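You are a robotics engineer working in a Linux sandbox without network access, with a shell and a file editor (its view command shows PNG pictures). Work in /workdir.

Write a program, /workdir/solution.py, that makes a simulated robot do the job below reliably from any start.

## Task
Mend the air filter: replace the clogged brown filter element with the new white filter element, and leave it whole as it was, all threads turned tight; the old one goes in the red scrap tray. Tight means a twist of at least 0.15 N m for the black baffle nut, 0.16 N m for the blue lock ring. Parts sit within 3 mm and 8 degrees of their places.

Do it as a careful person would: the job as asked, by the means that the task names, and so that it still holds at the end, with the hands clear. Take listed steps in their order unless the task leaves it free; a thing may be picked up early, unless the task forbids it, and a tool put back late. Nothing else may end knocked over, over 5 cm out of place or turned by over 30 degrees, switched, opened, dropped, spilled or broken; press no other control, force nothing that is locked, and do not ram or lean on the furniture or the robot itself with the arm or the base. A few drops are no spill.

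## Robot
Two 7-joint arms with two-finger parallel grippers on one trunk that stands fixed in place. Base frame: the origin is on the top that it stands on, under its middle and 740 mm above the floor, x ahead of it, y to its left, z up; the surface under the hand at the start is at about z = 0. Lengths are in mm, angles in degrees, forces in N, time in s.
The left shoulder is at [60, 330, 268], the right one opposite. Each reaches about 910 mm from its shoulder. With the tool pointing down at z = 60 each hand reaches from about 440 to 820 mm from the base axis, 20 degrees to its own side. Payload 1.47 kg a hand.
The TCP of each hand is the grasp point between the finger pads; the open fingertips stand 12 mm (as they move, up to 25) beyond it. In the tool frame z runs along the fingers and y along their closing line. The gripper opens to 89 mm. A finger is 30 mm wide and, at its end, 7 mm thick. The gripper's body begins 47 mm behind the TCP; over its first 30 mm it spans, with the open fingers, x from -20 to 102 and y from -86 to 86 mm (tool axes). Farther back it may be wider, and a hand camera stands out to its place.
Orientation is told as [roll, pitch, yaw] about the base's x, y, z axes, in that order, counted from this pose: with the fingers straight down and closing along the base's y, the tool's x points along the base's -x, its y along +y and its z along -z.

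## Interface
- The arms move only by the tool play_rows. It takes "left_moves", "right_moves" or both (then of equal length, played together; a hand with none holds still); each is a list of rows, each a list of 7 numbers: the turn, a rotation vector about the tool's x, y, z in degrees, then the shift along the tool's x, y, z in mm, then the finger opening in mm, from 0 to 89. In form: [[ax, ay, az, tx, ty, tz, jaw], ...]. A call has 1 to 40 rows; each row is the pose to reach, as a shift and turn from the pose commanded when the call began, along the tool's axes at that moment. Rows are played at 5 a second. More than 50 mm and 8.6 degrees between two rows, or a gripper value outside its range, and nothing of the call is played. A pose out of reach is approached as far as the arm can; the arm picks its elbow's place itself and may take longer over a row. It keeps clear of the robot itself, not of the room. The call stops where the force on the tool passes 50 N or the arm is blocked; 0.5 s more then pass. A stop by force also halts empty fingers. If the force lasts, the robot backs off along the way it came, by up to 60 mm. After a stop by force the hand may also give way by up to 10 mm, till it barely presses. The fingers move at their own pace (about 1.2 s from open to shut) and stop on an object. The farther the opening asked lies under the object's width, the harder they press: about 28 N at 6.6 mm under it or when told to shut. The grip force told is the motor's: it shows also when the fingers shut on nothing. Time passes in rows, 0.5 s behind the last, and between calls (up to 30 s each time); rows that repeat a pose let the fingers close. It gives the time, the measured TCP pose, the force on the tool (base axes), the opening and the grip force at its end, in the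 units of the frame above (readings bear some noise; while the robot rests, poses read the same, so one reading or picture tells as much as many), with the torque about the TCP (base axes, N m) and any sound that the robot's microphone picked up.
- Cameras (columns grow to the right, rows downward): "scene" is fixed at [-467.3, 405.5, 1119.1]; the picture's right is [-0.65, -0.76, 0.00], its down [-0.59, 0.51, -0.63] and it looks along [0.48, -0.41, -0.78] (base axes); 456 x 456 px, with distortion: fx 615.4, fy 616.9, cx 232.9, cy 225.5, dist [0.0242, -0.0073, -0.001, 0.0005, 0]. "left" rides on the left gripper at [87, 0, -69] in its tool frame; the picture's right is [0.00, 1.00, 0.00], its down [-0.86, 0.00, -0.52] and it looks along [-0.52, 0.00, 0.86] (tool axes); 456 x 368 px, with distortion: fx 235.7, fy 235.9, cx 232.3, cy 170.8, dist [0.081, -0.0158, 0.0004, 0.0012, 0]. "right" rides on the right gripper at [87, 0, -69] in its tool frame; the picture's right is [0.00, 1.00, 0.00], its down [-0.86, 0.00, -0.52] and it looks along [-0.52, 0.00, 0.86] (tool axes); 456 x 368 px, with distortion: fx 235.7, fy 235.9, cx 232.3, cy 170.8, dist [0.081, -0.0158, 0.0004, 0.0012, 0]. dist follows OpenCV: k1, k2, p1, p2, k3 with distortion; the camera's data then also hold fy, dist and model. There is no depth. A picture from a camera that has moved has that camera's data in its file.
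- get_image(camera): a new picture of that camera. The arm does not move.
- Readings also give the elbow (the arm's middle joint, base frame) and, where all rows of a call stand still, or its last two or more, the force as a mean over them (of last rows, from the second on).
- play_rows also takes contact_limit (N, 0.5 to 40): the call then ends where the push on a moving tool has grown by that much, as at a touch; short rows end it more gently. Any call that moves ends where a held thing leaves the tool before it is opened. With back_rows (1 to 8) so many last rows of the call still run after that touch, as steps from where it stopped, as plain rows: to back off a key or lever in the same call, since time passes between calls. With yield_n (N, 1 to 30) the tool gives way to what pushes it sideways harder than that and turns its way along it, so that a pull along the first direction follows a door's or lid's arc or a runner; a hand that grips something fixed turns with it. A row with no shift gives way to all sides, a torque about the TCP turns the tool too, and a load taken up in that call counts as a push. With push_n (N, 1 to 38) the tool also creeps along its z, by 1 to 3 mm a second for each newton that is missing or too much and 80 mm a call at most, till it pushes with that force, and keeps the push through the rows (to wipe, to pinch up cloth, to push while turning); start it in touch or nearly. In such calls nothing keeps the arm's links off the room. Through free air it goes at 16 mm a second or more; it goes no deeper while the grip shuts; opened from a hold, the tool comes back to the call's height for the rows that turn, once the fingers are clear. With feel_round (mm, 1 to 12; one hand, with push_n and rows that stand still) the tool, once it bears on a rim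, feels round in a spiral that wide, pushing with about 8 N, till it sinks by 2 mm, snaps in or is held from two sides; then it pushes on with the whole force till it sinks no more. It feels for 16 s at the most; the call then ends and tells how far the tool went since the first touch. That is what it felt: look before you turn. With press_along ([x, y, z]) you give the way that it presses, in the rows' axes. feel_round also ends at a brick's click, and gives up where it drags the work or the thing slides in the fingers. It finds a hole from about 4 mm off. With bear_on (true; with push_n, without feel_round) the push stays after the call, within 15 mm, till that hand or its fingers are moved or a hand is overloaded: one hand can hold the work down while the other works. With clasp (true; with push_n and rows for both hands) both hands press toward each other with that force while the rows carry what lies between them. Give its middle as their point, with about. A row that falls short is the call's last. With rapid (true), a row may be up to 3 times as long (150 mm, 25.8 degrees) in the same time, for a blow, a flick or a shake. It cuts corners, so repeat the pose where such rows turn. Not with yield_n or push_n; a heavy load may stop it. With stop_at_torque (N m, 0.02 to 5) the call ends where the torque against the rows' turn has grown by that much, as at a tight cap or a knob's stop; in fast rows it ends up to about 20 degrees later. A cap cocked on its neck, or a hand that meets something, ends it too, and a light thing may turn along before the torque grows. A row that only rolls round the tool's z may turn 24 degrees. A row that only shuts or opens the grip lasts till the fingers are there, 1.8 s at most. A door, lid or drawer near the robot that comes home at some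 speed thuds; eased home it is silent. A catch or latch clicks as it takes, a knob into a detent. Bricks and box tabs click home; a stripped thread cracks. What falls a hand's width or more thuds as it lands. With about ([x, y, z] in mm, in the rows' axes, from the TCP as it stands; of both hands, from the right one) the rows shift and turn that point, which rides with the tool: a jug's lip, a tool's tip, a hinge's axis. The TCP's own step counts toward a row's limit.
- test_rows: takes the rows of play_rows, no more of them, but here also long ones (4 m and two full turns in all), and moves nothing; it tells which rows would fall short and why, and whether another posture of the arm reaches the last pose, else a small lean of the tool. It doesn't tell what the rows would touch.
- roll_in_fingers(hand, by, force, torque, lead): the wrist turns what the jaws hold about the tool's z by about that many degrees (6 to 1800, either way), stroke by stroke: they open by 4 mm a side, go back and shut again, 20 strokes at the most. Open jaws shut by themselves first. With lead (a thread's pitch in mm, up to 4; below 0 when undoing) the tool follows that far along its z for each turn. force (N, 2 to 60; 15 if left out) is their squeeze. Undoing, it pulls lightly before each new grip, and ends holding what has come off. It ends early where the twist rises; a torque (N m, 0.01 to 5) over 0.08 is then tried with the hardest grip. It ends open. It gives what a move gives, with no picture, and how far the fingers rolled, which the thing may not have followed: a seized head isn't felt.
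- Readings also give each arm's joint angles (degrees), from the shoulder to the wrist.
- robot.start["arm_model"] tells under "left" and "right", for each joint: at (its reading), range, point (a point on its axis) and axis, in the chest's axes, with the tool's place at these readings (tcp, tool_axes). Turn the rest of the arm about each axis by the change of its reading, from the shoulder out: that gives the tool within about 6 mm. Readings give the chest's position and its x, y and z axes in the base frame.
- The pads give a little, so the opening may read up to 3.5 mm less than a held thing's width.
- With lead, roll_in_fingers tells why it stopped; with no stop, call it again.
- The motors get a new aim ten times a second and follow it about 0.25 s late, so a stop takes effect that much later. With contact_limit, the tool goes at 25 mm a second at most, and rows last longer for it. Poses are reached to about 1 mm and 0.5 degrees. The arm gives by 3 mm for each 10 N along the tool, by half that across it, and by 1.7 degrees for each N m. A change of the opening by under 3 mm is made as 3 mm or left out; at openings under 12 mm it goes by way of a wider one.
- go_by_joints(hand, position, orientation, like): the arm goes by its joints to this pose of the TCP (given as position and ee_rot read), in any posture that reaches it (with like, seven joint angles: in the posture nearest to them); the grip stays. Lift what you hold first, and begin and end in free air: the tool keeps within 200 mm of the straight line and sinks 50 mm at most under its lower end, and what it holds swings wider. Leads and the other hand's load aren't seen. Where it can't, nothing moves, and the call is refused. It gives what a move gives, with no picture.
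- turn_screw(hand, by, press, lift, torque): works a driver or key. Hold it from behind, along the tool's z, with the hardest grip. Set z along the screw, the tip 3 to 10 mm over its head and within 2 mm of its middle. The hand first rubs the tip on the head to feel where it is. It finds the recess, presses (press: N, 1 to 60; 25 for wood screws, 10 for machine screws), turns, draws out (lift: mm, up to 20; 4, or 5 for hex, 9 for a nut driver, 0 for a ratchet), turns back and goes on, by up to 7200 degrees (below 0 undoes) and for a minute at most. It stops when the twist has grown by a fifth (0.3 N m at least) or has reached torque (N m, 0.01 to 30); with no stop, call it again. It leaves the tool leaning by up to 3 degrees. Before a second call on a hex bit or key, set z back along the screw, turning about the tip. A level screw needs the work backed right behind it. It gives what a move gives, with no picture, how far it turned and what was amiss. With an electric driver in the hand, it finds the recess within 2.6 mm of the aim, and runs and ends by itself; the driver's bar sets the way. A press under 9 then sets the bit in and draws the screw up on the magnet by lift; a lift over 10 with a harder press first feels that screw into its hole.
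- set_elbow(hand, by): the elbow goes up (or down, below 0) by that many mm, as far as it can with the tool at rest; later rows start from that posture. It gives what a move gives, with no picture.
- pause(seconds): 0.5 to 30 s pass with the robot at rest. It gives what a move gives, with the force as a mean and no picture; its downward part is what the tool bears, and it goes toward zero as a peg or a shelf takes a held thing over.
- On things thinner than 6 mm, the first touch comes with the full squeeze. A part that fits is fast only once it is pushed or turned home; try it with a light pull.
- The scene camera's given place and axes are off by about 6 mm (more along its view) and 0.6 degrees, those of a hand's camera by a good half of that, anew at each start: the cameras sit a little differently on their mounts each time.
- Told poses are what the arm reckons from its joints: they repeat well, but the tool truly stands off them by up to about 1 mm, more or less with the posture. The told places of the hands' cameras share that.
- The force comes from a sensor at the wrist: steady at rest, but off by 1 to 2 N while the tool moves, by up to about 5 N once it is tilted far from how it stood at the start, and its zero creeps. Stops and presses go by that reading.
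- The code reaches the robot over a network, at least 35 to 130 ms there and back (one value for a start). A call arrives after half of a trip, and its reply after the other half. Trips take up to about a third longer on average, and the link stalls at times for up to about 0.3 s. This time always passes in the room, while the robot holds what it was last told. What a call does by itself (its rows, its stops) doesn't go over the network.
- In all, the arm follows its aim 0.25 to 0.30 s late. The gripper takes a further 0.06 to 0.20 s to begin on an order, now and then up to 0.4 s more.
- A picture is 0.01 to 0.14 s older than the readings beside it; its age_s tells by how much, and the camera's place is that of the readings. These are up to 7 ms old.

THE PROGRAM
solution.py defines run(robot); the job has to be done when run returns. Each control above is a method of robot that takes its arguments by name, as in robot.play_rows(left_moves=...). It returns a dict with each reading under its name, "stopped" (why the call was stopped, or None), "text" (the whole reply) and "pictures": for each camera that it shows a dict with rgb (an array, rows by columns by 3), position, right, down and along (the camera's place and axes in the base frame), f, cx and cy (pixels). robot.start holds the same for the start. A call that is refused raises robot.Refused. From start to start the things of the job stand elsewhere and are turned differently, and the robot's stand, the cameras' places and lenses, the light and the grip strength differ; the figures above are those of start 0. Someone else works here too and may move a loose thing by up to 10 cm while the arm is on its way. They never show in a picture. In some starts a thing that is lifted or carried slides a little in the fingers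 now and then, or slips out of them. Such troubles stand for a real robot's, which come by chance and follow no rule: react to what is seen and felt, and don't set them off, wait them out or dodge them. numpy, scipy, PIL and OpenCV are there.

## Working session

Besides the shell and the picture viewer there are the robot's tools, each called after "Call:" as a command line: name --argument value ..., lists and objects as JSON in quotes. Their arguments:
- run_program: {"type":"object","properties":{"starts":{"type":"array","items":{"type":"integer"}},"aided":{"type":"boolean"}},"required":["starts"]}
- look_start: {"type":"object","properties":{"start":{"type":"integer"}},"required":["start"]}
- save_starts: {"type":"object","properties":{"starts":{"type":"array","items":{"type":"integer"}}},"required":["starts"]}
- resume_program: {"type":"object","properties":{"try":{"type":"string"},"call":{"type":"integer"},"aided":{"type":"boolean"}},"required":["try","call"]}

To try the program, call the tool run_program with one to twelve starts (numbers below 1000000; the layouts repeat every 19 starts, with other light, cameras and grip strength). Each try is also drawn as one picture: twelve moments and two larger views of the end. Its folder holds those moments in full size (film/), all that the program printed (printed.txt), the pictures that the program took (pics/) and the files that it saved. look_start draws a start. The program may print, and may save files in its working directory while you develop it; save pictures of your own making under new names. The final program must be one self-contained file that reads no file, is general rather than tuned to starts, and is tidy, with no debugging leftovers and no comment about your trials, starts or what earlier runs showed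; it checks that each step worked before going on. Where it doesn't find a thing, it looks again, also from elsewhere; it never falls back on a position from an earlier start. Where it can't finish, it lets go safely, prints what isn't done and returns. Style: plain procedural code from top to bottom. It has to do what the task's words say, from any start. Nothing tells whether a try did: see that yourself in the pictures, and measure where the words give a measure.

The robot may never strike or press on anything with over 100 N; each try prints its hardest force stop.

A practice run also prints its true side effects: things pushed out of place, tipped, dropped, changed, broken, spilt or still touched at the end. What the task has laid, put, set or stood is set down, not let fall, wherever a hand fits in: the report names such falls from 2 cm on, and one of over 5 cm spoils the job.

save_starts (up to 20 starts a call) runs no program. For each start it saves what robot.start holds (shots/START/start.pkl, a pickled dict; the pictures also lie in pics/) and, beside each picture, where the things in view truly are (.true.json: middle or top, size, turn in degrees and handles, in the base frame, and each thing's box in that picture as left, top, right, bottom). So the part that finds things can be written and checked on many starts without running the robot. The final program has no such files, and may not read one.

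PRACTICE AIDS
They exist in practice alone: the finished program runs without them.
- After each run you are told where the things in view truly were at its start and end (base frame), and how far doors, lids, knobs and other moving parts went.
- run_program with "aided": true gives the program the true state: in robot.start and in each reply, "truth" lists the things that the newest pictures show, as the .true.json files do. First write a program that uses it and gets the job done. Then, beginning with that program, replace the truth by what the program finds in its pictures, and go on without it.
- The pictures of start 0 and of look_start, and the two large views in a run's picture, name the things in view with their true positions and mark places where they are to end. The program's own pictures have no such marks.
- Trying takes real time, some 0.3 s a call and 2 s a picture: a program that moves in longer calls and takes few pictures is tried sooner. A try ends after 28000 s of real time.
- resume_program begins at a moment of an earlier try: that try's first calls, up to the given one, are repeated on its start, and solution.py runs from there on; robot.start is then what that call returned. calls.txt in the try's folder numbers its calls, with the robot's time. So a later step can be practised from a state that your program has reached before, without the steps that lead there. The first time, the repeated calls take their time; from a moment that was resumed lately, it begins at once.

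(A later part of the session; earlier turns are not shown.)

View /tmp/sc0.png

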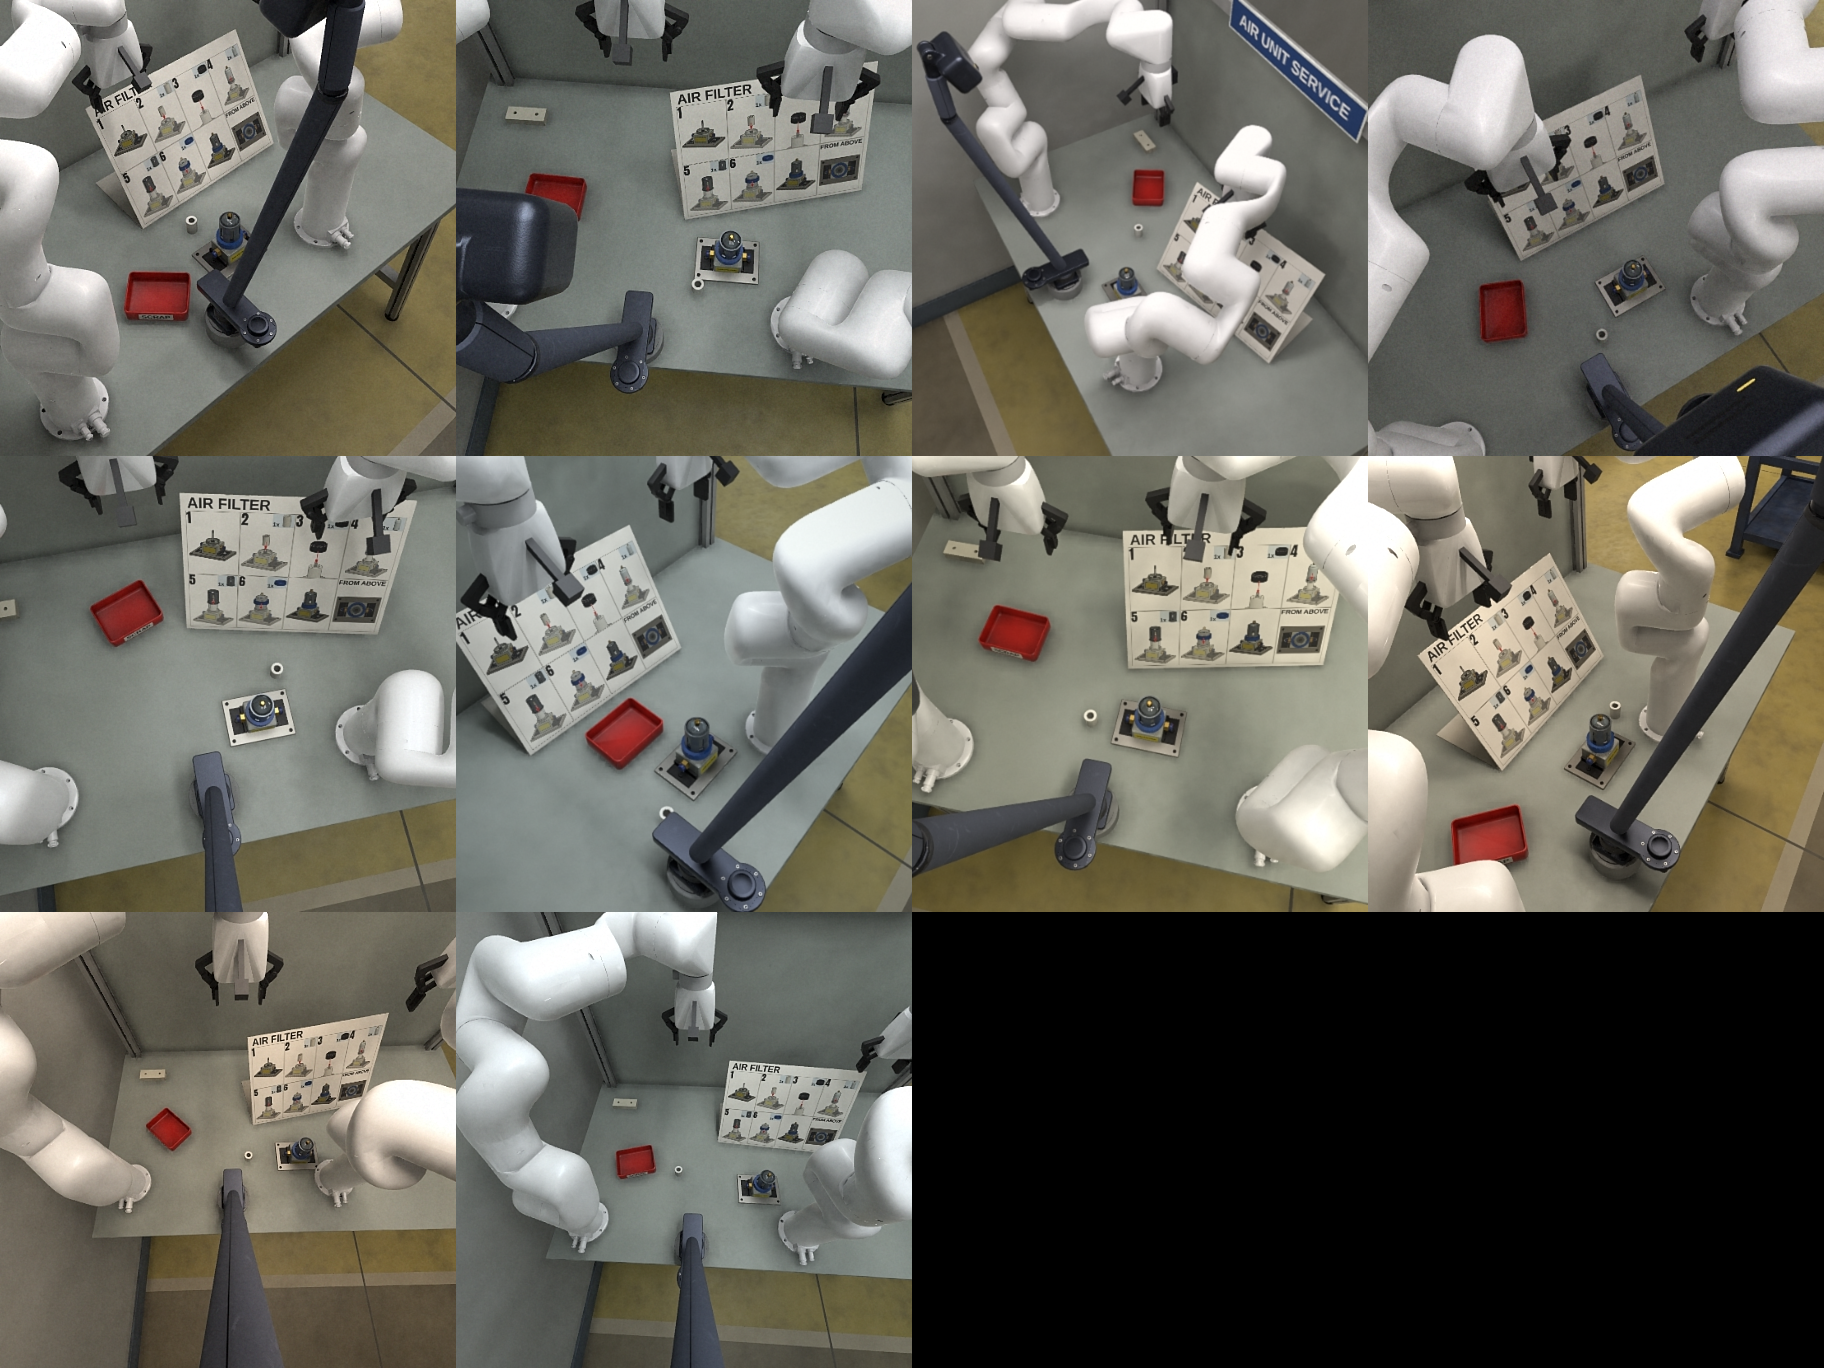

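View /tmp/sc1.png

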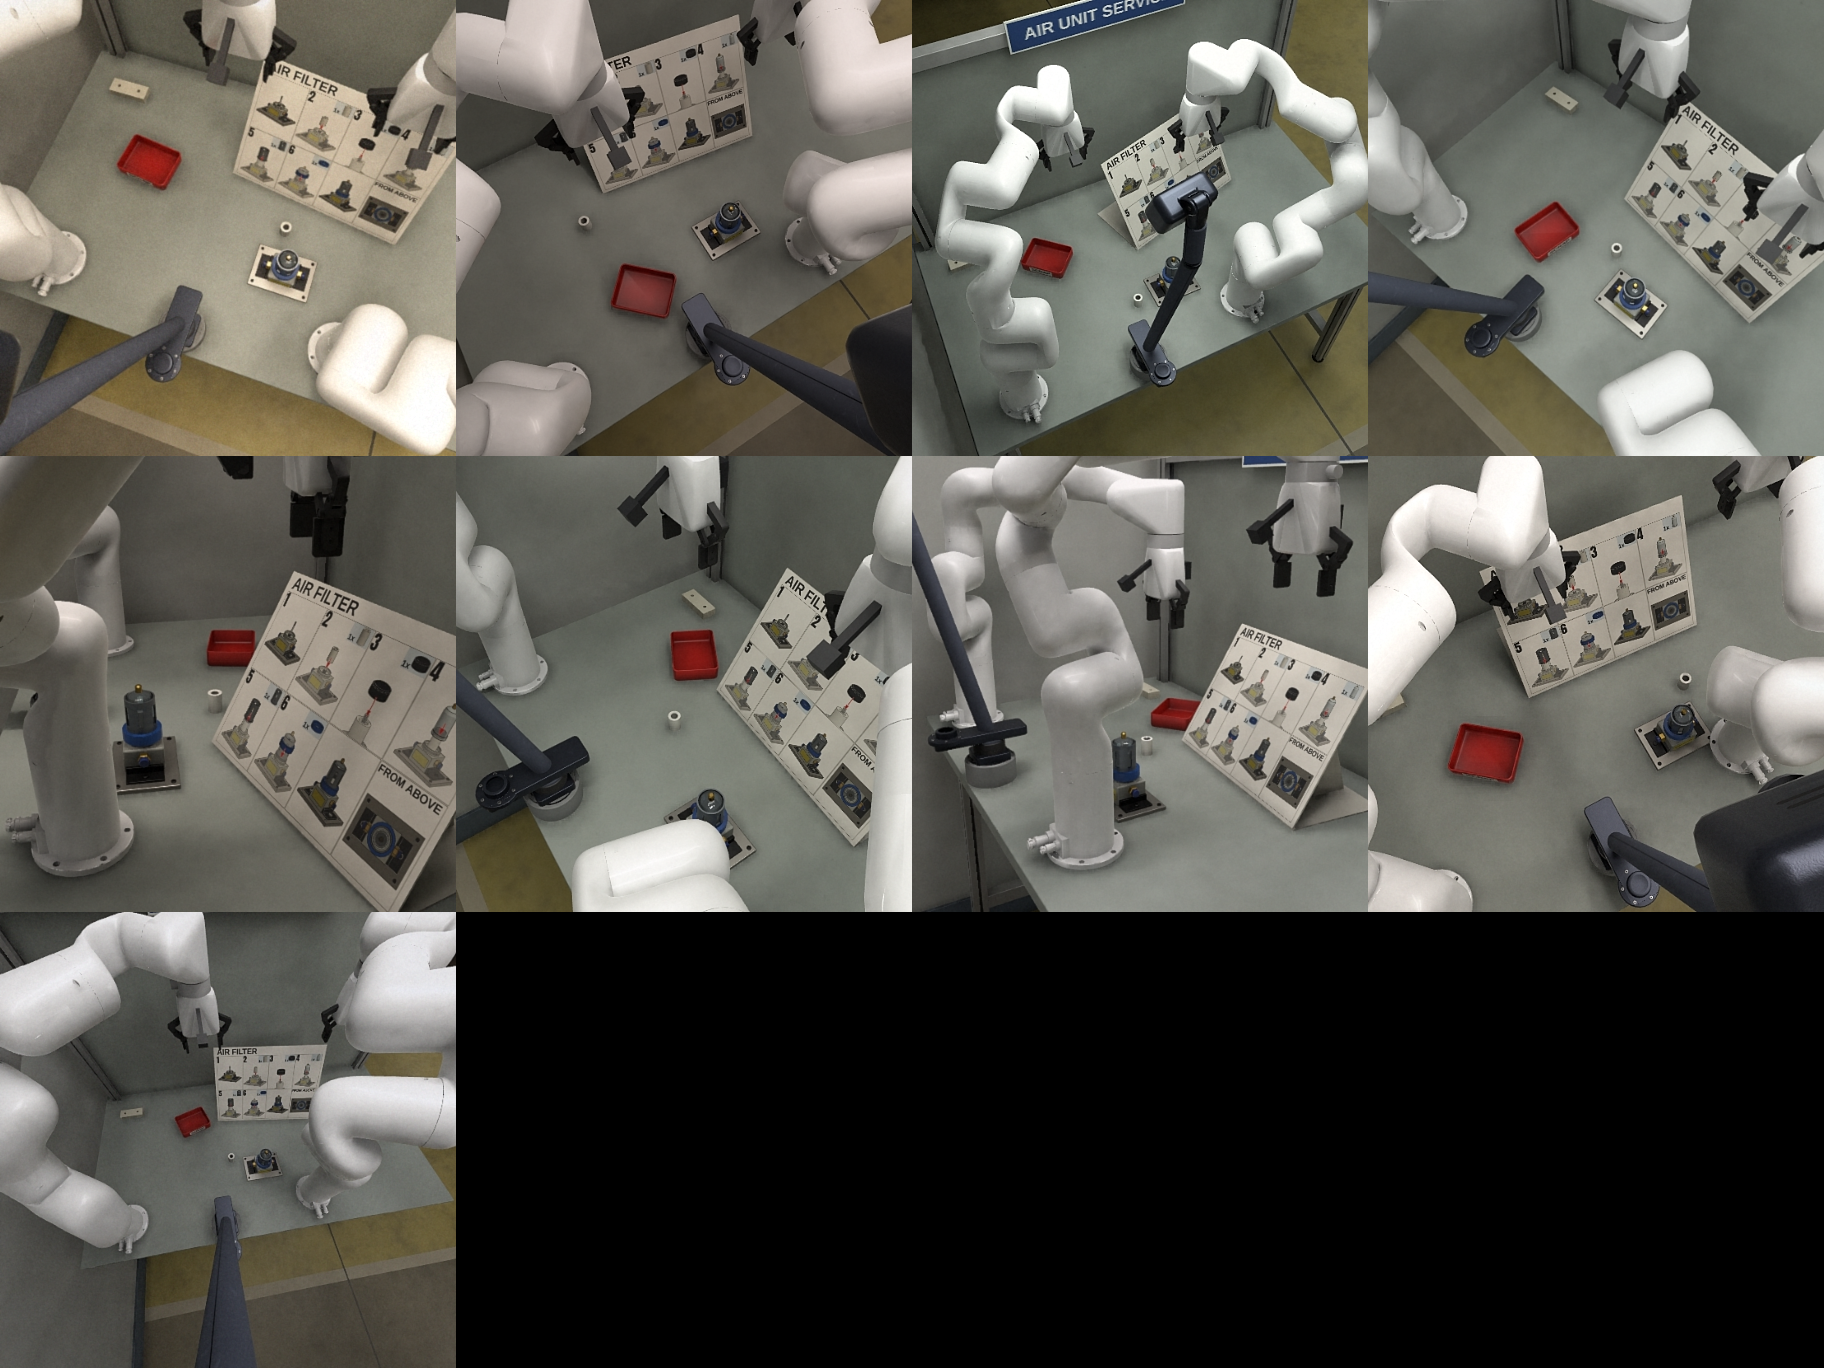

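View /tmp/z.png

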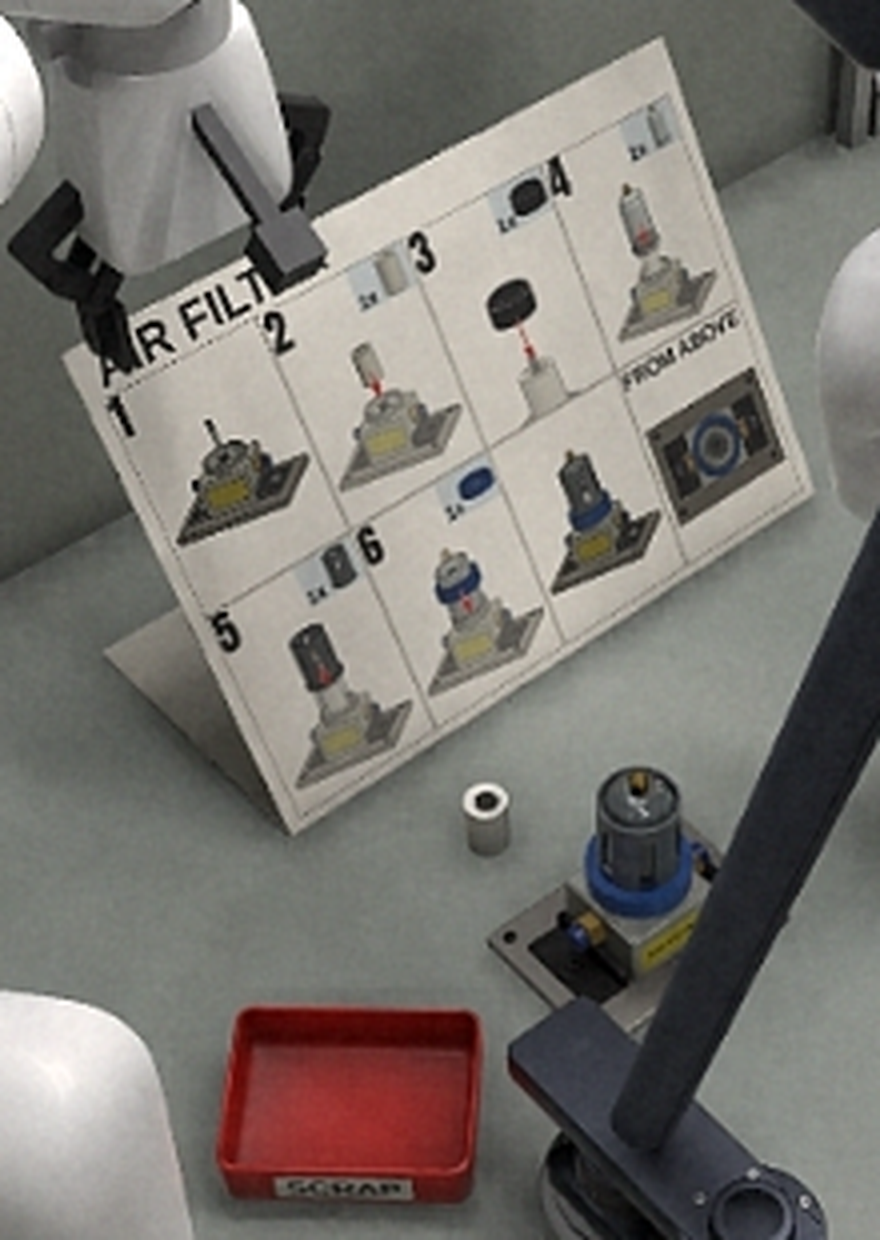

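```bash
mkdir -p /workdir/dev; cd /workdir; cat > dev/lib0.py <<'E'
import numpy as np, cv2, pickle
from scipy.spatial.transform import Rotation as Rot
R0=np.diag([-1.,1.,-1.])
S={}
def rot(rpy): return Rot.from_euler('xyz',rpy,degrees=True).as_matrix()@R0
def pose(h):
    r=S['r']; return np.array(r[h+'_position'],float), rot(r[h+'_ee_rot'])
def note(r,tag=''):
    if 'left_position' in r: S['r']=r
    h=S.get('h','left')
    print(tag,'t',r.get('time_s'),'p',r.get(h+'_position'),r.get(h+'_ee_rot'),'F',r.get(h+'_contact_force'),'T',r.get(h+'_torque'),'w',r.get(h+'_gripper_width'),r.get(h+'_grasp_force'),'q',r.get(h+'_joint angles'),'STOP',r.get('stopped'))
    ex=[l for l in r['text'].split('\n') if not l.startswith(('left_','right_','time_s','chest'))]
    if ex: print('    |',' / '.join(ex))
    return r
def rows_to(h,p,R,jaw,step=40,astep=8,n=None):
    p0,Rc=pose(h)
    d=Rc.T@(np.array(p,float)-p0); rv=Rot.from_matrix(Rc.T@R).as_rotvec(degrees=True)
    n=n or int(max(1,np.ceil(np.linalg.norm(d)/step),np.ceil(np.linalg.norm(rv)/astep)))
    return [[*map(float,rv*k/n),*map(float,d*k/n),float(jaw)] for k in range(1,n+1)]
def go(h,p,R,jaw,step=40,astep=8,tag='go',**kw):
    S['h']=h
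    rows=rows_to(h,p,R,jaw,step,astep)
    while len(rows)>40:
        note(S['robot'].play_rows(**{h+'_moves':rows[:40]},**kw),tag)
        if S['r']['stopped']: return S['r']
        rows=rows_to(h,p,R,jaw,step,astep)
    return note(S['robot'].play_rows(**{h+'_moves':rows},**kw),tag)
def grip(h,jaw):
    return note(S['robot'].play_rows(**{h+'_moves':[[0,0,0,0,0,0,jaw]]}),'grip')
def snap(cam,name):
    r=S['robot'].get_image(camera=cam); pic=r['pictures'][cam]
    pickle.dump({'pic':pic,'r':{k:v for k,v in S['r'].items() if k!='pictures'},'truth':r.get('truth')},open(name+'.pkl','wb'))
    return pic
def truth(name,r=None):
    for t in (r or S['robot'].start)['truth']:
        if t['name'].startswith(name) or name in t['name']: return t
def init(robot):
    S['robot']=robot; S['r']=robot.start
E
cat > dev/e1.py <<'E'
def run(robot):
    init(robot)
    print(robot.start['truth'])
    c=np.array([140,-120,0.])
    go('left',[250,-60,335],rot([0,0,0]),89)
    snap('left','a')
    go('left',c+[0,0,260],rot([0,0,0]),89)
    snap('left','b')
    go('left',c+[0,0,170],rot([0,0,0]),89)
    snap('left','c')
    go('left',c+[0,0,170],rot([0,0,90]),89)
    snap('left','d')
    go('left',c+[0,0,125],rot([0,0,90]),89)
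    snap('left','e')
    r=go('left',c+[0,0,72],rot([0,0,90]),89,step=3,contact_limit=4)
    print(r['text']); print(list(r.keys()), list(r.get('pictures',{}).keys()))
    snap('left','f'); snap('scene','g')
    go('left',c+[0,0,170],rot([0,0,90]),89)
E
cat dev/lib0.py dev/e1.py > solution.py
```

```text
(no output)
```

Call:
run_program --starts '[0]' --aided true

```text
start 0: the program ran to its end; ended at 13 s after 14 calls; force stops 0; side effects: none; picture: runs/002_start0/film.png
truly, at the start (base frame, mm): new white filter element middle [247.0, -98.0, 18.0], turned -4.0 degrees; clear filter bowl middle [140.0, -120.0, 95.0], turned -90.0 degrees; grey bowl guard middle [140.0, -120.0, 90.0], turned -90.0 degrees; black baffle nut middle [140.0, -120.0, 95.0], turned -90.0 degrees; blue lock ring middle [140.0, -120.0, 61.0], turned -90.0 degrees; scrap top [144.0, 73.0, 4.0], turned -132.0 degrees; leaflet middle [420.0, -219.0, 133.0], turned -89.0 degrees; red scrap tray middle [144.0, 73.0, 18.0], turned -132.0 degrees
truly, at the end (base frame, mm): new white filter element middle [247.0, -98.0, 18.0], turned -4.0 degrees; clear filter bowl middle [140.0, -120.0, 95.0], turned -90.0 degrees; grey bowl guard middle [140.0, -120.0, 90.0], turned -90.0 degrees; black baffle nut middle [140.0, -120.0, 95.0], turned -90.0 degrees; blue lock ring middle [140.0, -120.0, 61.0], turned -90.0 degrees; clogged brown filter element middle [140.0, -120.0, 70.0], turned -90.0 degrees; scrap top [144.0, 73.0, 4.0], turned -132.0 degrees; red scrap tray middle [144.0, 73.0, 18.0], turned -132.0 degrees; leaflet middle [420.0, -219.0, 133.0], turned -89.0 degrees
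, 125.4, -0.5, 53.1, -9.8] STOP None
    | left joints allow a turn about the tool's z of: [160.0, -180.0]
go t 8.3 p [140.3, -120.4, 124.9] [-0.1, -0.1, 90.1] F [0.1, -0.6, 0.0] T [0.07, 0.02, 0.01] w 88.7 0.0 q [60.4, 6.2, 19.8, 128.2, -3.1, 46.1, -7.7] STOP None
    | left joints allow a turn about the tool's z of: [170.0, -180.0]
go t 11.7 p [140.1, -120.0, 91.6] [-0.1, -0.1, 90.1] F [0.0, -0.5, 0.7] T [0.03, -0.02, 0.01] w 88.7 0.1 q [60.5, 10.0, 19.5, 130.0, -5.3, 40.7, -6.1] STOP stopped in row 13 (left hand): the force on the tool changed by as much as was asked; the commanded pose now lies on the row's line, as far along as the tool got
    | left joints allow a turn about the tool's z of: [210.0, -180.0] / stopped in row 13 (left hand): the force on the tool changed by as much as was asked; the commanded pose now lies on the row's line, as far along as the tool got
time_s: 11.7
left_position: [140.1, -120.0, 91.6]
left_ee_rot: [-0.1, -0.1, 90.1]
left_contact_force: [0.0, -0.5, 0.7]
left_torque: [0.03, -0.02, 0.01]
left_gripper_width: 88.7
left_grasp_force: 0.1
left_joint angles: [60.5, 10.0, 19.5, 130.0, -5.3, 40.7, -6.1]
left_elbow: [94.2, 234.9, 548.0]
right_position: [418.3, -486.4, 371.6]
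right_ee_rot: [0.0, 0.0, 0.0]
right_contact_force: [0.1, 0.0, 0.1]
right_torque: [-0.01, 0.02, 0.0]
right_gripper_width: 88.7
right_grasp_force: 0.0
right_joint angles: [-66.2, -20.6, 34.1, 109.9, 11.4, 87.5, 145.7]
right_elbow: [61.9, -261.1, 557.9]
left joints allow a turn about the tool's z of: [210.0, -180.0]
chest position: [-0.1, -0.1, 268.0]
chest axes: [[1.0, 0.0, 0.0], [0.0, 1.0, 0.0], [0.0, 0.0, 1.0]]
stopped in row 13 (left hand): the force on the tool changed by as much as was asked; the commanded pose now lies on the row's line, as far along as the tool got
['stopped', 'text', 'time_s', 'left_position', 'left_ee_rot', 'left_contact_force', 'left_torque', 'left_gripper_width', 'left_grasp_force', 'left_joint angles', 'left_elbow', 'right_position', 'right_ee_rot', 'right_contact_force', 'right_torque', 'right_gripper_width', 'right_grasp_force', 'right_joint angles', 'right_elbow', "left joints allow a turn about the tool's z of", 'chest position', 'chest axes', 'stopped in row 13 (left hand)', 'truth', 'pictures'] []
go t 12.8 p [139.5, -119.0, 169.4] [-0.1, 0.0, 90.1] F [-0.1, -0.5, -0.1] T [0.06, -0.04, 0.02] w 88.7 0.1 q [59.3, 1.5, 20.8, 125.5, -0.8, 53.1, -9.3] STOP None
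    | left joints allow a turn about the tool's z of: [160.0, -180.0]
```

```bash
cd /workdir; ls -R runs/002_start0 | head -50; cat runs/002_start0/calls.txt; head -c 2500 runs/002_start0/printed.txt; cat > dev/mont.py <<'E'
import sys,pickle
from PIL import Image
out=sys.argv[1]; cols=int(sys.argv[2]); sc=float(sys.argv[3]); fs=sys.argv[4:]
ims=[Image.fromarray(pickle.load(open(f,'rb'))['pic']['rgb']) if f.endswith('pkl') else Image.open(f).convert('RGB') for f in fs]
ims=[i.resize((int(i.width*sc),int(i.height*sc)),Image.LANCZOS) for i in ims]
w=max(i.width for i in ims);h=max(i.height for i in ims)
W=Image.new('RGB',(w*cols,h*((len(ims)+cols-1)//cols)))
for k,i in enumerate(ims): W.paste(i,((k%cols)*w,(k//cols)*h))
W.save(out)
E
python3 dev/mont.py /tmp/m.png 3 1.3 runs/002_start0/pics/*left.png
```

```text
runs/002_start0:
a.pkl
b.pkl
c.pkl
calls.txt
d.pkl
e.pkl
f.pkl
film
film.png
g.pkl
pics
printed.txt
solution.py

runs/002_start0/film:
00_0s.png
01_0s.png
02_7s.png
03_7s.png
04_7s.png
05_7s.png
06_12s.png
07_12s.png
08_12s.png
09_12s.png
10_13s.png
11_13s.png

runs/002_start0/pics:
000_left.json
000_left.png
000_right.json
000_right.png
000_scene.json
000_scene.png
002_left.json
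002_left.png
004_left.json
004_left.png
006_left.json
006_left.png
009_left.json
009_left.png
011_left.json
011_left.png
013_left.json
013_left.png
014_scene.json
014_scene.png
1 1.4 s play_rows
2 1.5 s get_image
3 2.9 s play_rows
4 2.9 s get_image
5 4.2 s play_rows
6 4.2 s get_image
7 7.2 s play_rows
8 7.3 s get_image
9 8.3 s play_rows
10 8.4 s get_image
11 11.7 s play_rows
12 11.7 s get_image
13 11.8 s get_image
14 12.8 s play_rows
[{'name': 'new white filter element', 'centre': [247.0, -98.0, 18.0], 'size': [25.0, 24.0, 36.0], 'yaw': -4.0, 'tilt': 0, 'foot_top_z': [0.0, 36.0]}, {'name': 'clear filter bowl', 'centre': [140.0, -120.0, 95.0], 'size': [42.0, 42.0, 86.0], 'yaw': -90.0, 'tilt': 0, 'foot_top_z': [52.0, 138.0]}, {'name': 'grey bowl guard', 'centre': [140.0, -120.0, 90.0], 'size': [50.0, 49.0, 58.0], 'yaw': -90.0, 'tilt': 0, 'foot_top_z': [61.0, 119.0]}, {'name': 'black baffle nut', 'centre': [140.0, -120.0, 95.0], 'size': [30.0, 30.0, 14.0], 'yaw': -90.0, 'tilt': 0, 'foot_top_z': [88.0, 102.0]}, {'name': 'blue lock ring', 'centre': [140.0, -120.0, 61.0], 'size': [58.0, 58.0, 16.0], 'yaw': -90.0, 'tilt': 0, 'foot_top_z': [53.0, 69.0]}, {'name': 'scrap', 'top': [144.0, 73.0, 4.0], 'size': [124.0, 94.0], 'yaw': -132.0}, {'name': 'leaflet', 'centre': [420.0, -219.0, 133.0], 'size': [420.0, 193.0, 265.0], 'yaw': -89.0, 'tilt': 0, 'foot_top_z': [0.0, 265.0]}, {'name': 'red scrap tray', 'centre': [144.0, 73.0, 18.0], 'size': [130.0, 100.0, 35.0], 'yaw': -132.0, 'tilt': 0, 'foot_top_z': [0.0, 35.0]}]
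go t 1.4 p [249.6, -59.2, 335.1] [0.0, -0.2, 0.0] F [0.1, -0.4, 0.2] T [0.04, 0.01, 0.0] w 88.7 0.1 q [54.7, -9.1, 8.6, 109.1, 1.2, 79.8, -117.0] STOP None
    | left joints allow a turn about the tool's z of: [60.0, -290.0]
go t 2.9 p [139.6, -120.5, 259.7] [0.1, 0.0, 0.0] F [-0.3, 0.1, -0.2] T [-0.02, -0.03, 0.01] w 88.7 0.0 q [61.0, -3.5, 18.5, 115.4, 1.1, 68.1, -100.9] STOP None
    | left joints allow a turn about the tool's z of: [70.0, -40.0]
go t 4.2 p [140.3, -119.8, 170.6] [0.0, 0.3, 0.0] F [-0.3, 0.0, -0.2] T [-0.01, -0.05, 0.0] w 88.7 0.1 q [60.6, 1.6, 19.3, 125.1, -0.4, 53.4, -99.9] STOP None
    | left joints allow a turn about the tool's z of: [70.0, -270.0]
go t 7.2 p [139.8, -120.0, 170.2] [0.1, 0.2, 89.9] F [-0.1, -0.2, 0.1] T [0.03, -0.01, 0.01] w 88.7 0.1 q [60.4, 1.5, 19.6, 125.4, -0.5, 53.1, -9.8] STOP None
    | left joints allow a turn about the tool's z of: [160.0, -180.0]
go t 8.3 p [140.3, -120.4, 124.9] [-0.1, -0.1, 90.1] F [0.1, -0.6, 0.0] T [0.07, 0.02, 0.01] w 88.7 0.0 q [60.4, 6.2, 19.8, 128.2, -3.1, 46.1, -7.7] STOP None
    | left joints allow a turn about the tool's z of: [170.0, -180.0]
go t 11.7 p [140.1, -120.0, 91.6] [-0.1, -0.1, 90.1] F [0.0, -0.5, 0.7] T [0.03, -0.02, 0.01] w 88.7 0.1 q [60.5, 10.0, 19.5, 130.0, -5.3, 40.7, -6.1] STOP stopped in row 13 (left hand): the force on the tool changed by as much as was asked; the commanded pose now lie
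```

View /tmp/m.png

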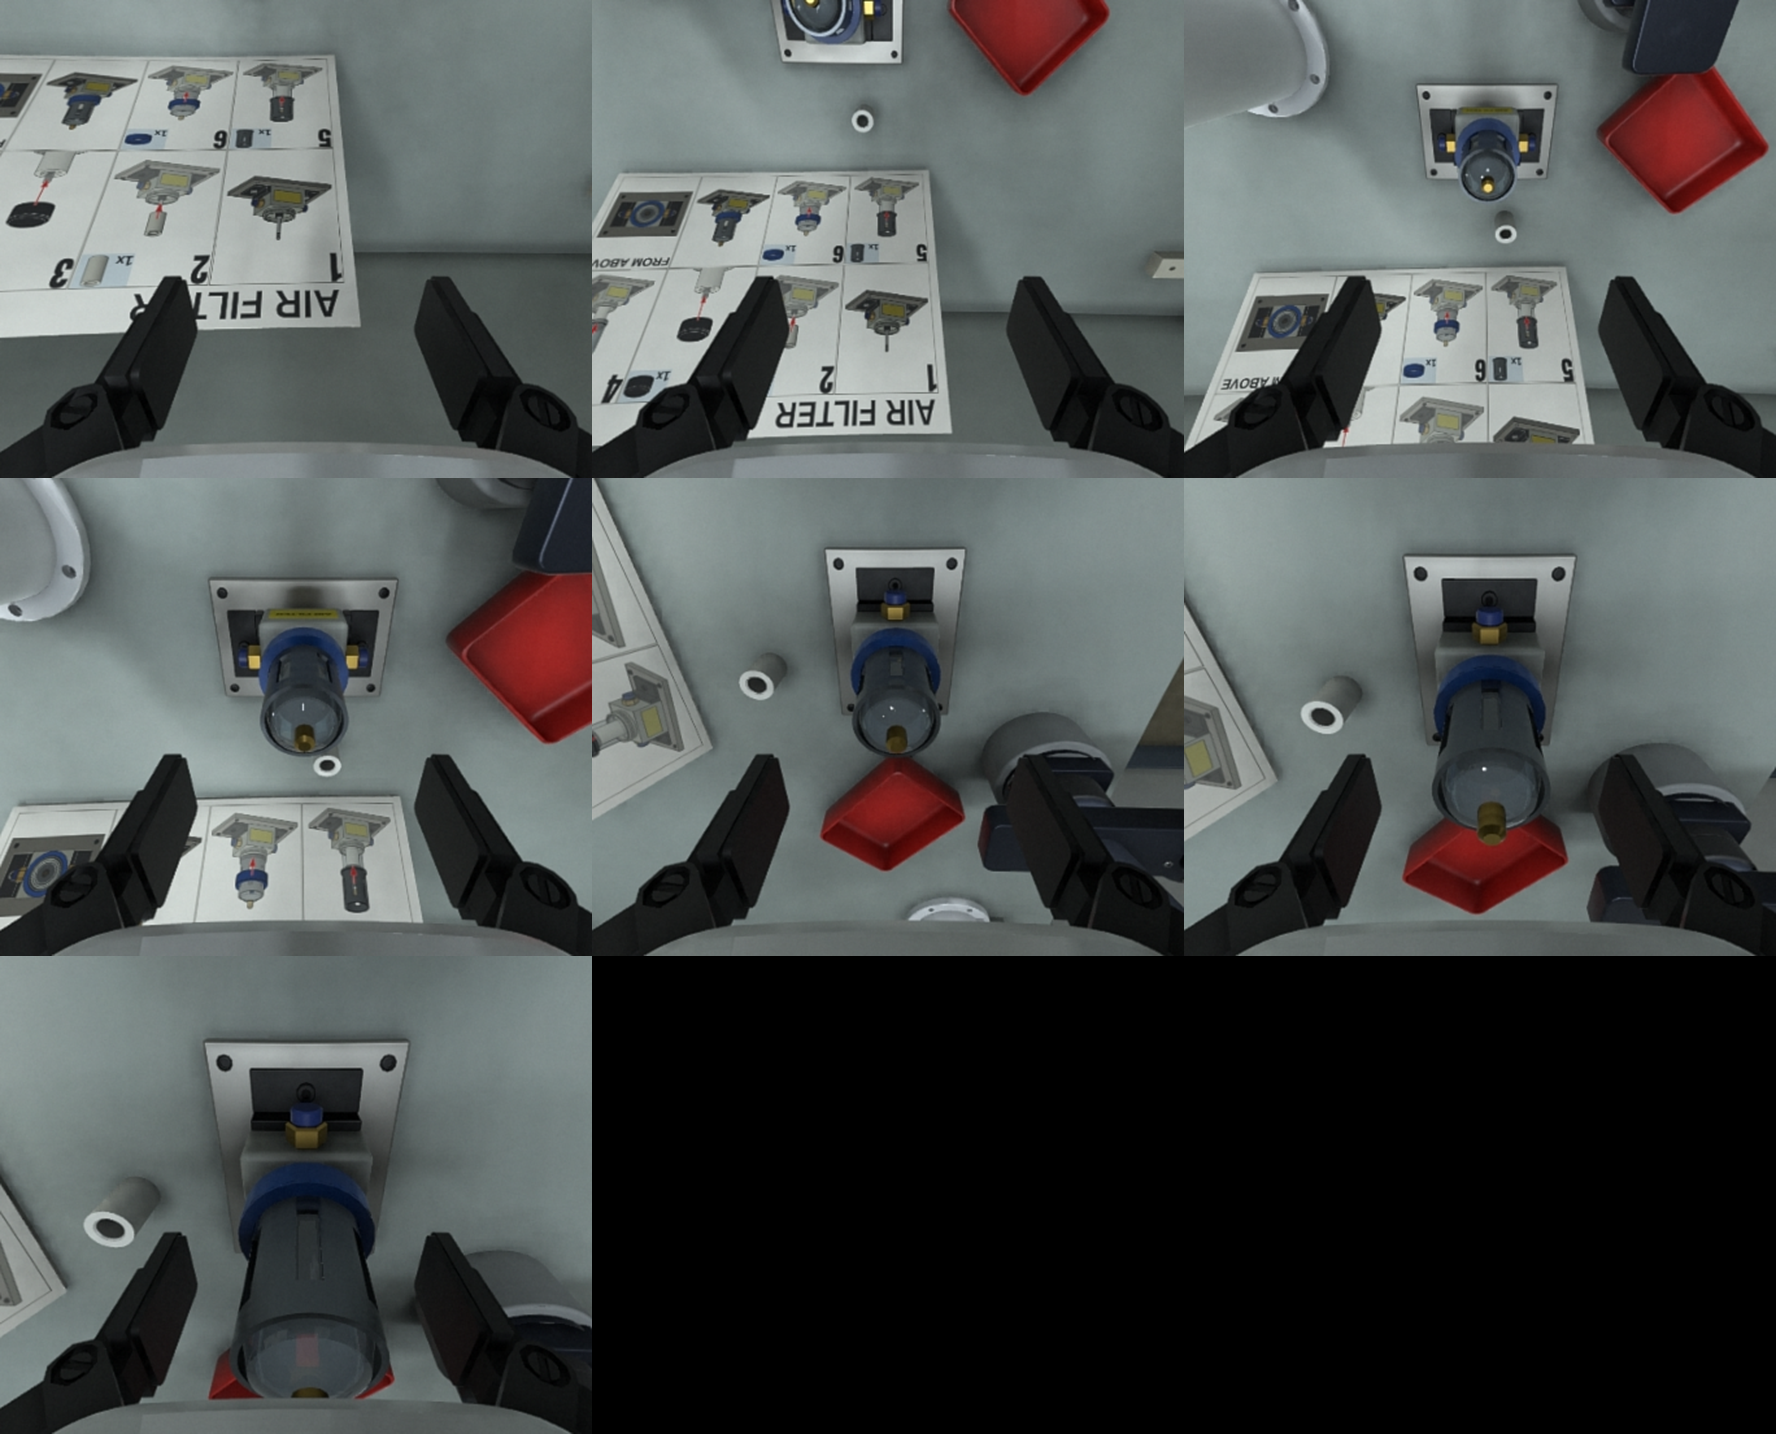

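```bash
cd /workdir; sed -i "s/'time_s','chest'))\]/'time_s','chest','left joints','right joints','stopped in row'))]/" dev/lib0.py
sed -i "s/'STOP',r.get('stopped'))/'STOP',str(r.get('stopped'))[:110])/" dev/lib0.py
cat > dev/e2.py <<'E'
def run(robot):
    init(robot)
    c=np.array([140,-120,0.])
    go('left',c+[0,0,300],rot([0,0,0]),89)
    R=rot([0,0,90])
    go('left',c+[0,0,170],R,89)
    for dx in (12,17,21,25,30,36,42):
        p=c-R[:,0]*dx
        go('left',p+[0,0,100],R,89,tag='  up')
        go('left',p+[0,0,66],R,89,step=2,contact_limit=3,tag=f'dx {dx}')
        q,_=pose('left')
        go('left',[q[0],q[1],100],R,89,tag='  up')
    go('left',c+[0,0,170],R,89)
    for th in (25,32,40):
        R=rot([0,th,70])
        go('left',c+[0,0,190]-R[:,2]*10,R,70,tag='  up')
        go('left',c+[0,0,105]-R[:,2]*10,R,70,tag='  up')
        go('left',c+[0,0,60]-R[:,2]*10,R,70,step=2,contact_limit=3,tag=f'th {th}')
        snap('left',f'th{th}')
        go('left',c+[0,0,190]-R[:,2]*10,R,70,tag='  up')
    # side views
    R=rot([0,-35,-45])
    R=rot([0,-30,180])
    go('left',c+[0,0,250],rot([0,0,100]),89)
    R=rot([0,-30,200])
    go('left',c+[40,15,200],R,89)
    snap('left','side0')
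    go('left',c+[60,22,150],R,89,contact_limit=5,step=5)
    snap('left','side1')
    go('left',c+[40,15,250],R,89)
E
cat dev/lib0.py dev/e2.py > solution.py
```

```text
(no output)
```

Call:
run_program --starts '[0]' --aided true

```text
start 0: the program ran to its end; ended at 69 s after 45 calls; force stops 0; side effects: none; picture: runs/003_start0/film.png
truly, at the start (base frame, mm): new white filter element middle [247.0, -98.0, 18.0], turned -4.0 degrees; clear filter bowl middle [140.0, -120.0, 95.0], turned -90.0 degrees; grey bowl guard middle [140.0, -120.0, 90.0], turned -90.0 degrees; black baffle nut middle [140.0, -120.0, 95.0], turned -90.0 degrees; blue lock ring middle [140.0, -120.0, 61.0], turned -90.0 degrees; scrap top [144.0, 73.0, 4.0], turned -132.0 degrees; leaflet middle [420.0, -219.0, 133.0], turned -89.0 degrees; red scrap tray middle [144.0, 73.0, 18.0], turned -132.0 degrees
truly, at the end (base frame, mm): new white filter element middle [247.0, -98.0, 18.0], turned -4.0 degrees; clear filter bowl middle [140.0, -121.0, 95.0], turned -90.0 degrees; grey bowl guard middle [140.0, -121.0, 90.0], turned -91.0 degrees; black baffle nut middle [140.0, -120.0, 95.0], turned -90.0 degrees; blue lock ring middle [140.0, -120.0, 61.0], turned -90.0 degrees; clogged brown filter element middle [140.0, -120.0, 70.0], turned -90.0 degrees; scrap top [144.0, 73.0, 4.0], turned -132.0 degrees; red scrap tray middle [144.0, 73.0, 18.0], turned -132.0 degrees; leaflet middle [420.0, -219.0, 133.0], turned -89.0 degrees
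e now l
  up t 41.8 p [141.4, -115.2, 198.9] [0.0, 24.9, 70.1] F [0.1, -0.5, -0.3] T [0.04, 0.0, -0.02] w 70.1 0.1 q [60.4, -13.2, 15.2, 142.4, 32.2, 33.4, -58.6] STOP None
  up t 42.6 p [142.3, -115.7, 198.8] [0.1, 32.0, 70.0] F [0.0, -0.1, -0.2] T [-0.01, 0.02, 0.0] w 70.1 0.2 q [64.3, -14.4, 11.4, 145.8, 46.1, 28.6, -71.4] STOP None
  up t 43.8 p [141.3, -115.4, 113.0] [0.1, 32.1, 69.8] F [-0.1, -0.1, 0.1] T [0.01, 0.0, 0.0] w 70.1 0.1 q [68.9, -1.2, 10.9, 146.4, 68.5, 17.1, -94.0] STOP None
th 32 t 48.9 p [141.6, -114.9, 74.2] [0.0, 32.0, 69.9] F [-0.1, -0.1, 0.3] T [0.03, -0.01, -0.01] w 70.1 0.1 q [68.7, 6.1, 12.1, 143.9, 83.2, 14.0, -109.1] STOP stopped in row 23 (left hand): the force on the tool changed by as much as was asked; the commanded pose now l
  up t 50.4 p [141.1, -114.1, 198.9] [-0.5, 32.1, 70.1] F [0.2, -0.6, 0.0] T [0.05, 0.02, -0.03] w 70.1 0.1 q [63.6, -15.1, 12.6, 146.5, 46.3, 27.9, -70.9] STOP None
  up t 51.1 p [142.6, -114.5, 197.2] [0.4, 39.8, 70.1] F [0.0, -0.3, -0.3] T [-0.02, 0.01, 0.0] w 70.1 0.1 q [68.3, -15.1, 7.2, 148.3, 64.1, 26.0, -88.5] STOP None
  up t 52.4 p [143.3, -114.2, 112.3] [-0.4, 40.0, 70.0] F [0.1, -0.2, 0.2] T [0.03, 0.02, 0.0] w 70.1 0.0 q [71.2, -1.2, 6.7, 146.6, 92.9, 19.8, -118.6] STOP None
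th 40 t 57.7 p [141.7, -114.3, 71.0] [-0.1, 39.9, 69.9] F [0.0, 0.1, 0.6] T [0.02, 0.0, 0.0] w 70.1 0.0 q [70.7, 6.5, 6.8, 144.1, 105.3, 20.3, -132.9] STOP stopped in row 23 (left hand): the force on the tool changed by as much as was asked; the commanded pose now l
  up t 59.3 p [142.3, -112.9, 197.7] [-0.1, 39.9, 69.8] F [-0.1, -0.3, -0.4] T [-0.01, 0.01, 0.0] w 70.1 0.1 q [67.0, -15.7, 8.6, 148.8, 64.7, 26.0, -89.0] STOP None
go t 61.3 p [140.8, -119.6, 241.9] [1.7, 5.9, 96.0] F [-0.2, -0.3, -0.1] T [0.04, -0.03, 0.0] w 88.7 0.0 q [48.2, -8.2, 29.4, 123.9, 7.5, 57.8, -10.3] STOP None
    | left hand out of reach, approached as far as the arm can: row 7 (row 7: the arm would meet the other arm; short by 8.0 mm and 8.0 degrees)
go t 64.8 p [181.0, -105.4, 200.6] [0.2, -30.0, -160.2] F [-0.3, -0.3, -0.4] T [0.0, 0.01, 0.0] w 88.7 0.0 q [38.5, 1.5, 22.8, 123.0, 32.6, 64.5, 64.5] STOP None
go t 67.7 p [199.3, -97.4, 149.5] [0.2, -30.1, -160.2] F [-0.3, -0.1, -0.5] T [-0.01, -0.01, -0.01] w 88.7 0.0 q [37.6, 6.7, 22.1, 125.7, 32.3, 58.3, 59.8] STOP None
go t 69.0 p [179.5, -105.5, 250.0] [-0.1, -30.0, -160.0] F [-0.1, -0.2, -0.1] T [0.01, -0.01, -0.01] w 88.7 0.0 q [37.6, -1.8, 22.7, 118.3, 32.0, 71.9, 67.9] STOP None
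```

```bash
cd /workdir; d=$(ls -d runs/* | tail -1); grep -v '^  up' $d/printed.txt | cut -c1-260; python3 dev/mont.py /tmp/m.png 3 1.2 $d/th*.pkl $d/side*.pkl
```

```text
go t 2.0 p [139.2, -119.6, 299.9] [0.1, -0.1, 0.0] F [-0.1, -0.3, 0.0] T [0.03, -0.01, 0.0] w 88.7 0.1 q [61.6, -4.6, 17.7, 110.0, 1.3, 74.4, -101.0] STOP None
go t 5.0 p [140.6, -119.6, 169.4] [0.1, -0.3, 90.0] F [-0.4, -0.1, 0.2] T [0.0, -0.05, 0.02] w 88.7 0.1 q [58.8, 1.9, 21.1, 125.0, -0.8, 53.6, -9.5] STOP None
dx 12 t 7.9 p [139.8, -109.2, 91.6] [0.0, 0.6, 90.0] F [-0.2, 0.0, 0.6] T [0.02, -0.04, 0.0] w 88.7 0.0 q [58.7, 7.9, 21.0, 133.0, -4.3, 39.2, -7.2] STOP stopped in row 7 (left hand): the force on the tool changed by as much as was asked; the commanded pose no
dx 17 t 11.4 p [140.1, -103.6, 91.7] [0.0, -0.1, 90.0] F [-0.3, 0.1, 0.5] T [-0.01, -0.04, 0.0] w 88.7 0.0 q [58.4, 7.4, 21.2, 133.4, -4.1, 39.9, -7.5] STOP stopped in row 7 (left hand): the force on the tool changed by as much as was asked; the commanded pose
dx 21 t 14.9 p [140.2, -99.2, 91.8] [0.0, -0.1, 90.0] F [-0.4, 0.0, 0.3] T [0.01, -0.07, 0.01] w 88.7 0.0 q [58.1, 6.6, 21.4, 134.4, -3.7, 39.6, -7.9] STOP stopped in row 7 (left hand): the force on the tool changed by as much as was asked; the commanded pose 
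dx 25 t 18.4 p [140.5, -95.0, 91.7] [0.1, -0.2, 89.9] F [-0.2, 0.0, 0.5] T [0.01, -0.02, 0.01] w 88.7 0.1 q [57.8, 6.0, 21.5, 135.1, -3.4, 39.5, -8.3] STOP stopped in row 6 (left hand): the force on the tool changed by as much as was asked; the commanded pose 
dx 30 t 22.0 p [140.5, -90.1, 91.6] [0.2, 0.2, 89.8] F [0.0, -0.4, -0.3] T [0.06, -0.01, 0.02] w 88.7 0.1 q [57.4, 4.9, 21.7, 136.5, -2.5, 38.8, -9.2] STOP stopped in row 7 (left hand): the force on the tool changed by as much as was asked; the commanded pose 
dx 36 t 26.7 p [140.3, -84.1, 80.6] [0.2, 0.1, 89.8] F [0.1, -0.4, 0.8] T [-0.01, 0.0, 0.01] w 88.7 0.0 q [57.1, 5.5, 21.7, 138.1, -3.0, 36.7, -9.0] STOP stopped in row 12 (left hand): the force on the tool changed by as much as was asked; the commanded pose n
dx 42 t 31.6 p [140.2, -79.0, 77.2] [0.2, 0.3, 89.8] F [0.1, -0.1, 0.9] T [0.04, 0.0, 0.01] w 88.7 0.0 q [56.7, 5.1, 22.0, 139.4, -2.8, 35.7, -9.3] STOP stopped in row 14 (left hand): the force on the tool changed by as much as was asked; the commanded pose no
go t 33.7 p [139.8, -119.8, 170.7] [-0.1, -0.2, 89.9] F [0.0, -0.4, -0.1] T [0.06, 0.0, 0.01] w 88.7 0.0 q [56.8, 1.6, 23.4, 125.1, -1.0, 53.6, -9.4] STOP None
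th 25 t 40.5 p [141.1, -116.2, 85.8] [0.1, 24.9, 70.0] F [0.1, -0.1, 0.5] T [0.02, 0.03, -0.02] w 70.1 0.1 q [64.0, 3.9, 16.6, 145.4, 51.2, 14.2, -77.8] STOP stopped in row 16 (left hand): the force on the tool changed by as much as was asked; the commanded po
th 32 t 48.9 p [141.6, -114.9, 74.2] [0.0, 32.0, 69.9] F [-0.1, -0.1, 0.3] T [0.03, -0.01, -0.01] w 70.1 0.1 q [68.7, 6.1, 12.1, 143.9, 83.2, 14.0, -109.1] STOP stopped in row 23 (left hand): the force on the tool changed by as much as was asked; the commanded
th 40 t 57.7 p [141.7, -114.3, 71.0] [-0.1, 39.9, 69.9] F [0.0, 0.1, 0.6] T [0.02, 0.0, 0.0] w 70.1 0.0 q [70.7, 6.5, 6.8, 144.1, 105.3, 20.3, -132.9] STOP stopped in row 23 (left hand): the force on the tool changed by as much as was asked; the commanded pose
go t 61.3 p [140.8, -119.6, 241.9] [1.7, 5.9, 96.0] F [-0.2, -0.3, -0.1] T [0.04, -0.03, 0.0] w 88.7 0.0 q [48.2, -8.2, 29.4, 123.9, 7.5, 57.8, -10.3] STOP None
    | left hand out of reach, approached as far as the arm can: row 7 (row 7: the arm would meet the other arm; short by 8.0 mm and 8.0 degrees)
go t 64.8 p [181.0, -105.4, 200.6] [0.2, -30.0, -160.2] F [-0.3, -0.3, -0.4] T [0.0, 0.01, 0.0] w 88.7 0.0 q [38.5, 1.5, 22.8, 123.0, 32.6, 64.5, 64.5] STOP None
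go t 67.7 p [199.3, -97.4, 149.5] [0.2, -30.1, -160.2] F [-0.3, -0.1, -0.5] T [-0.01, -0.01, -0.01] w 88.7 0.0 q [37.6, 6.7, 22.1, 125.7, 32.3, 58.3, 59.8] STOP None
go t 69.0 p [179.5, -105.5, 250.0] [-0.1, -30.0, -160.0] F [-0.1, -0.2, -0.1] T [0.01, -0.01, -0.01] w 88.7 0.0 q [37.6, -1.8, 22.7, 118.3, 32.0, 71.9, 67.9] STOP None
```

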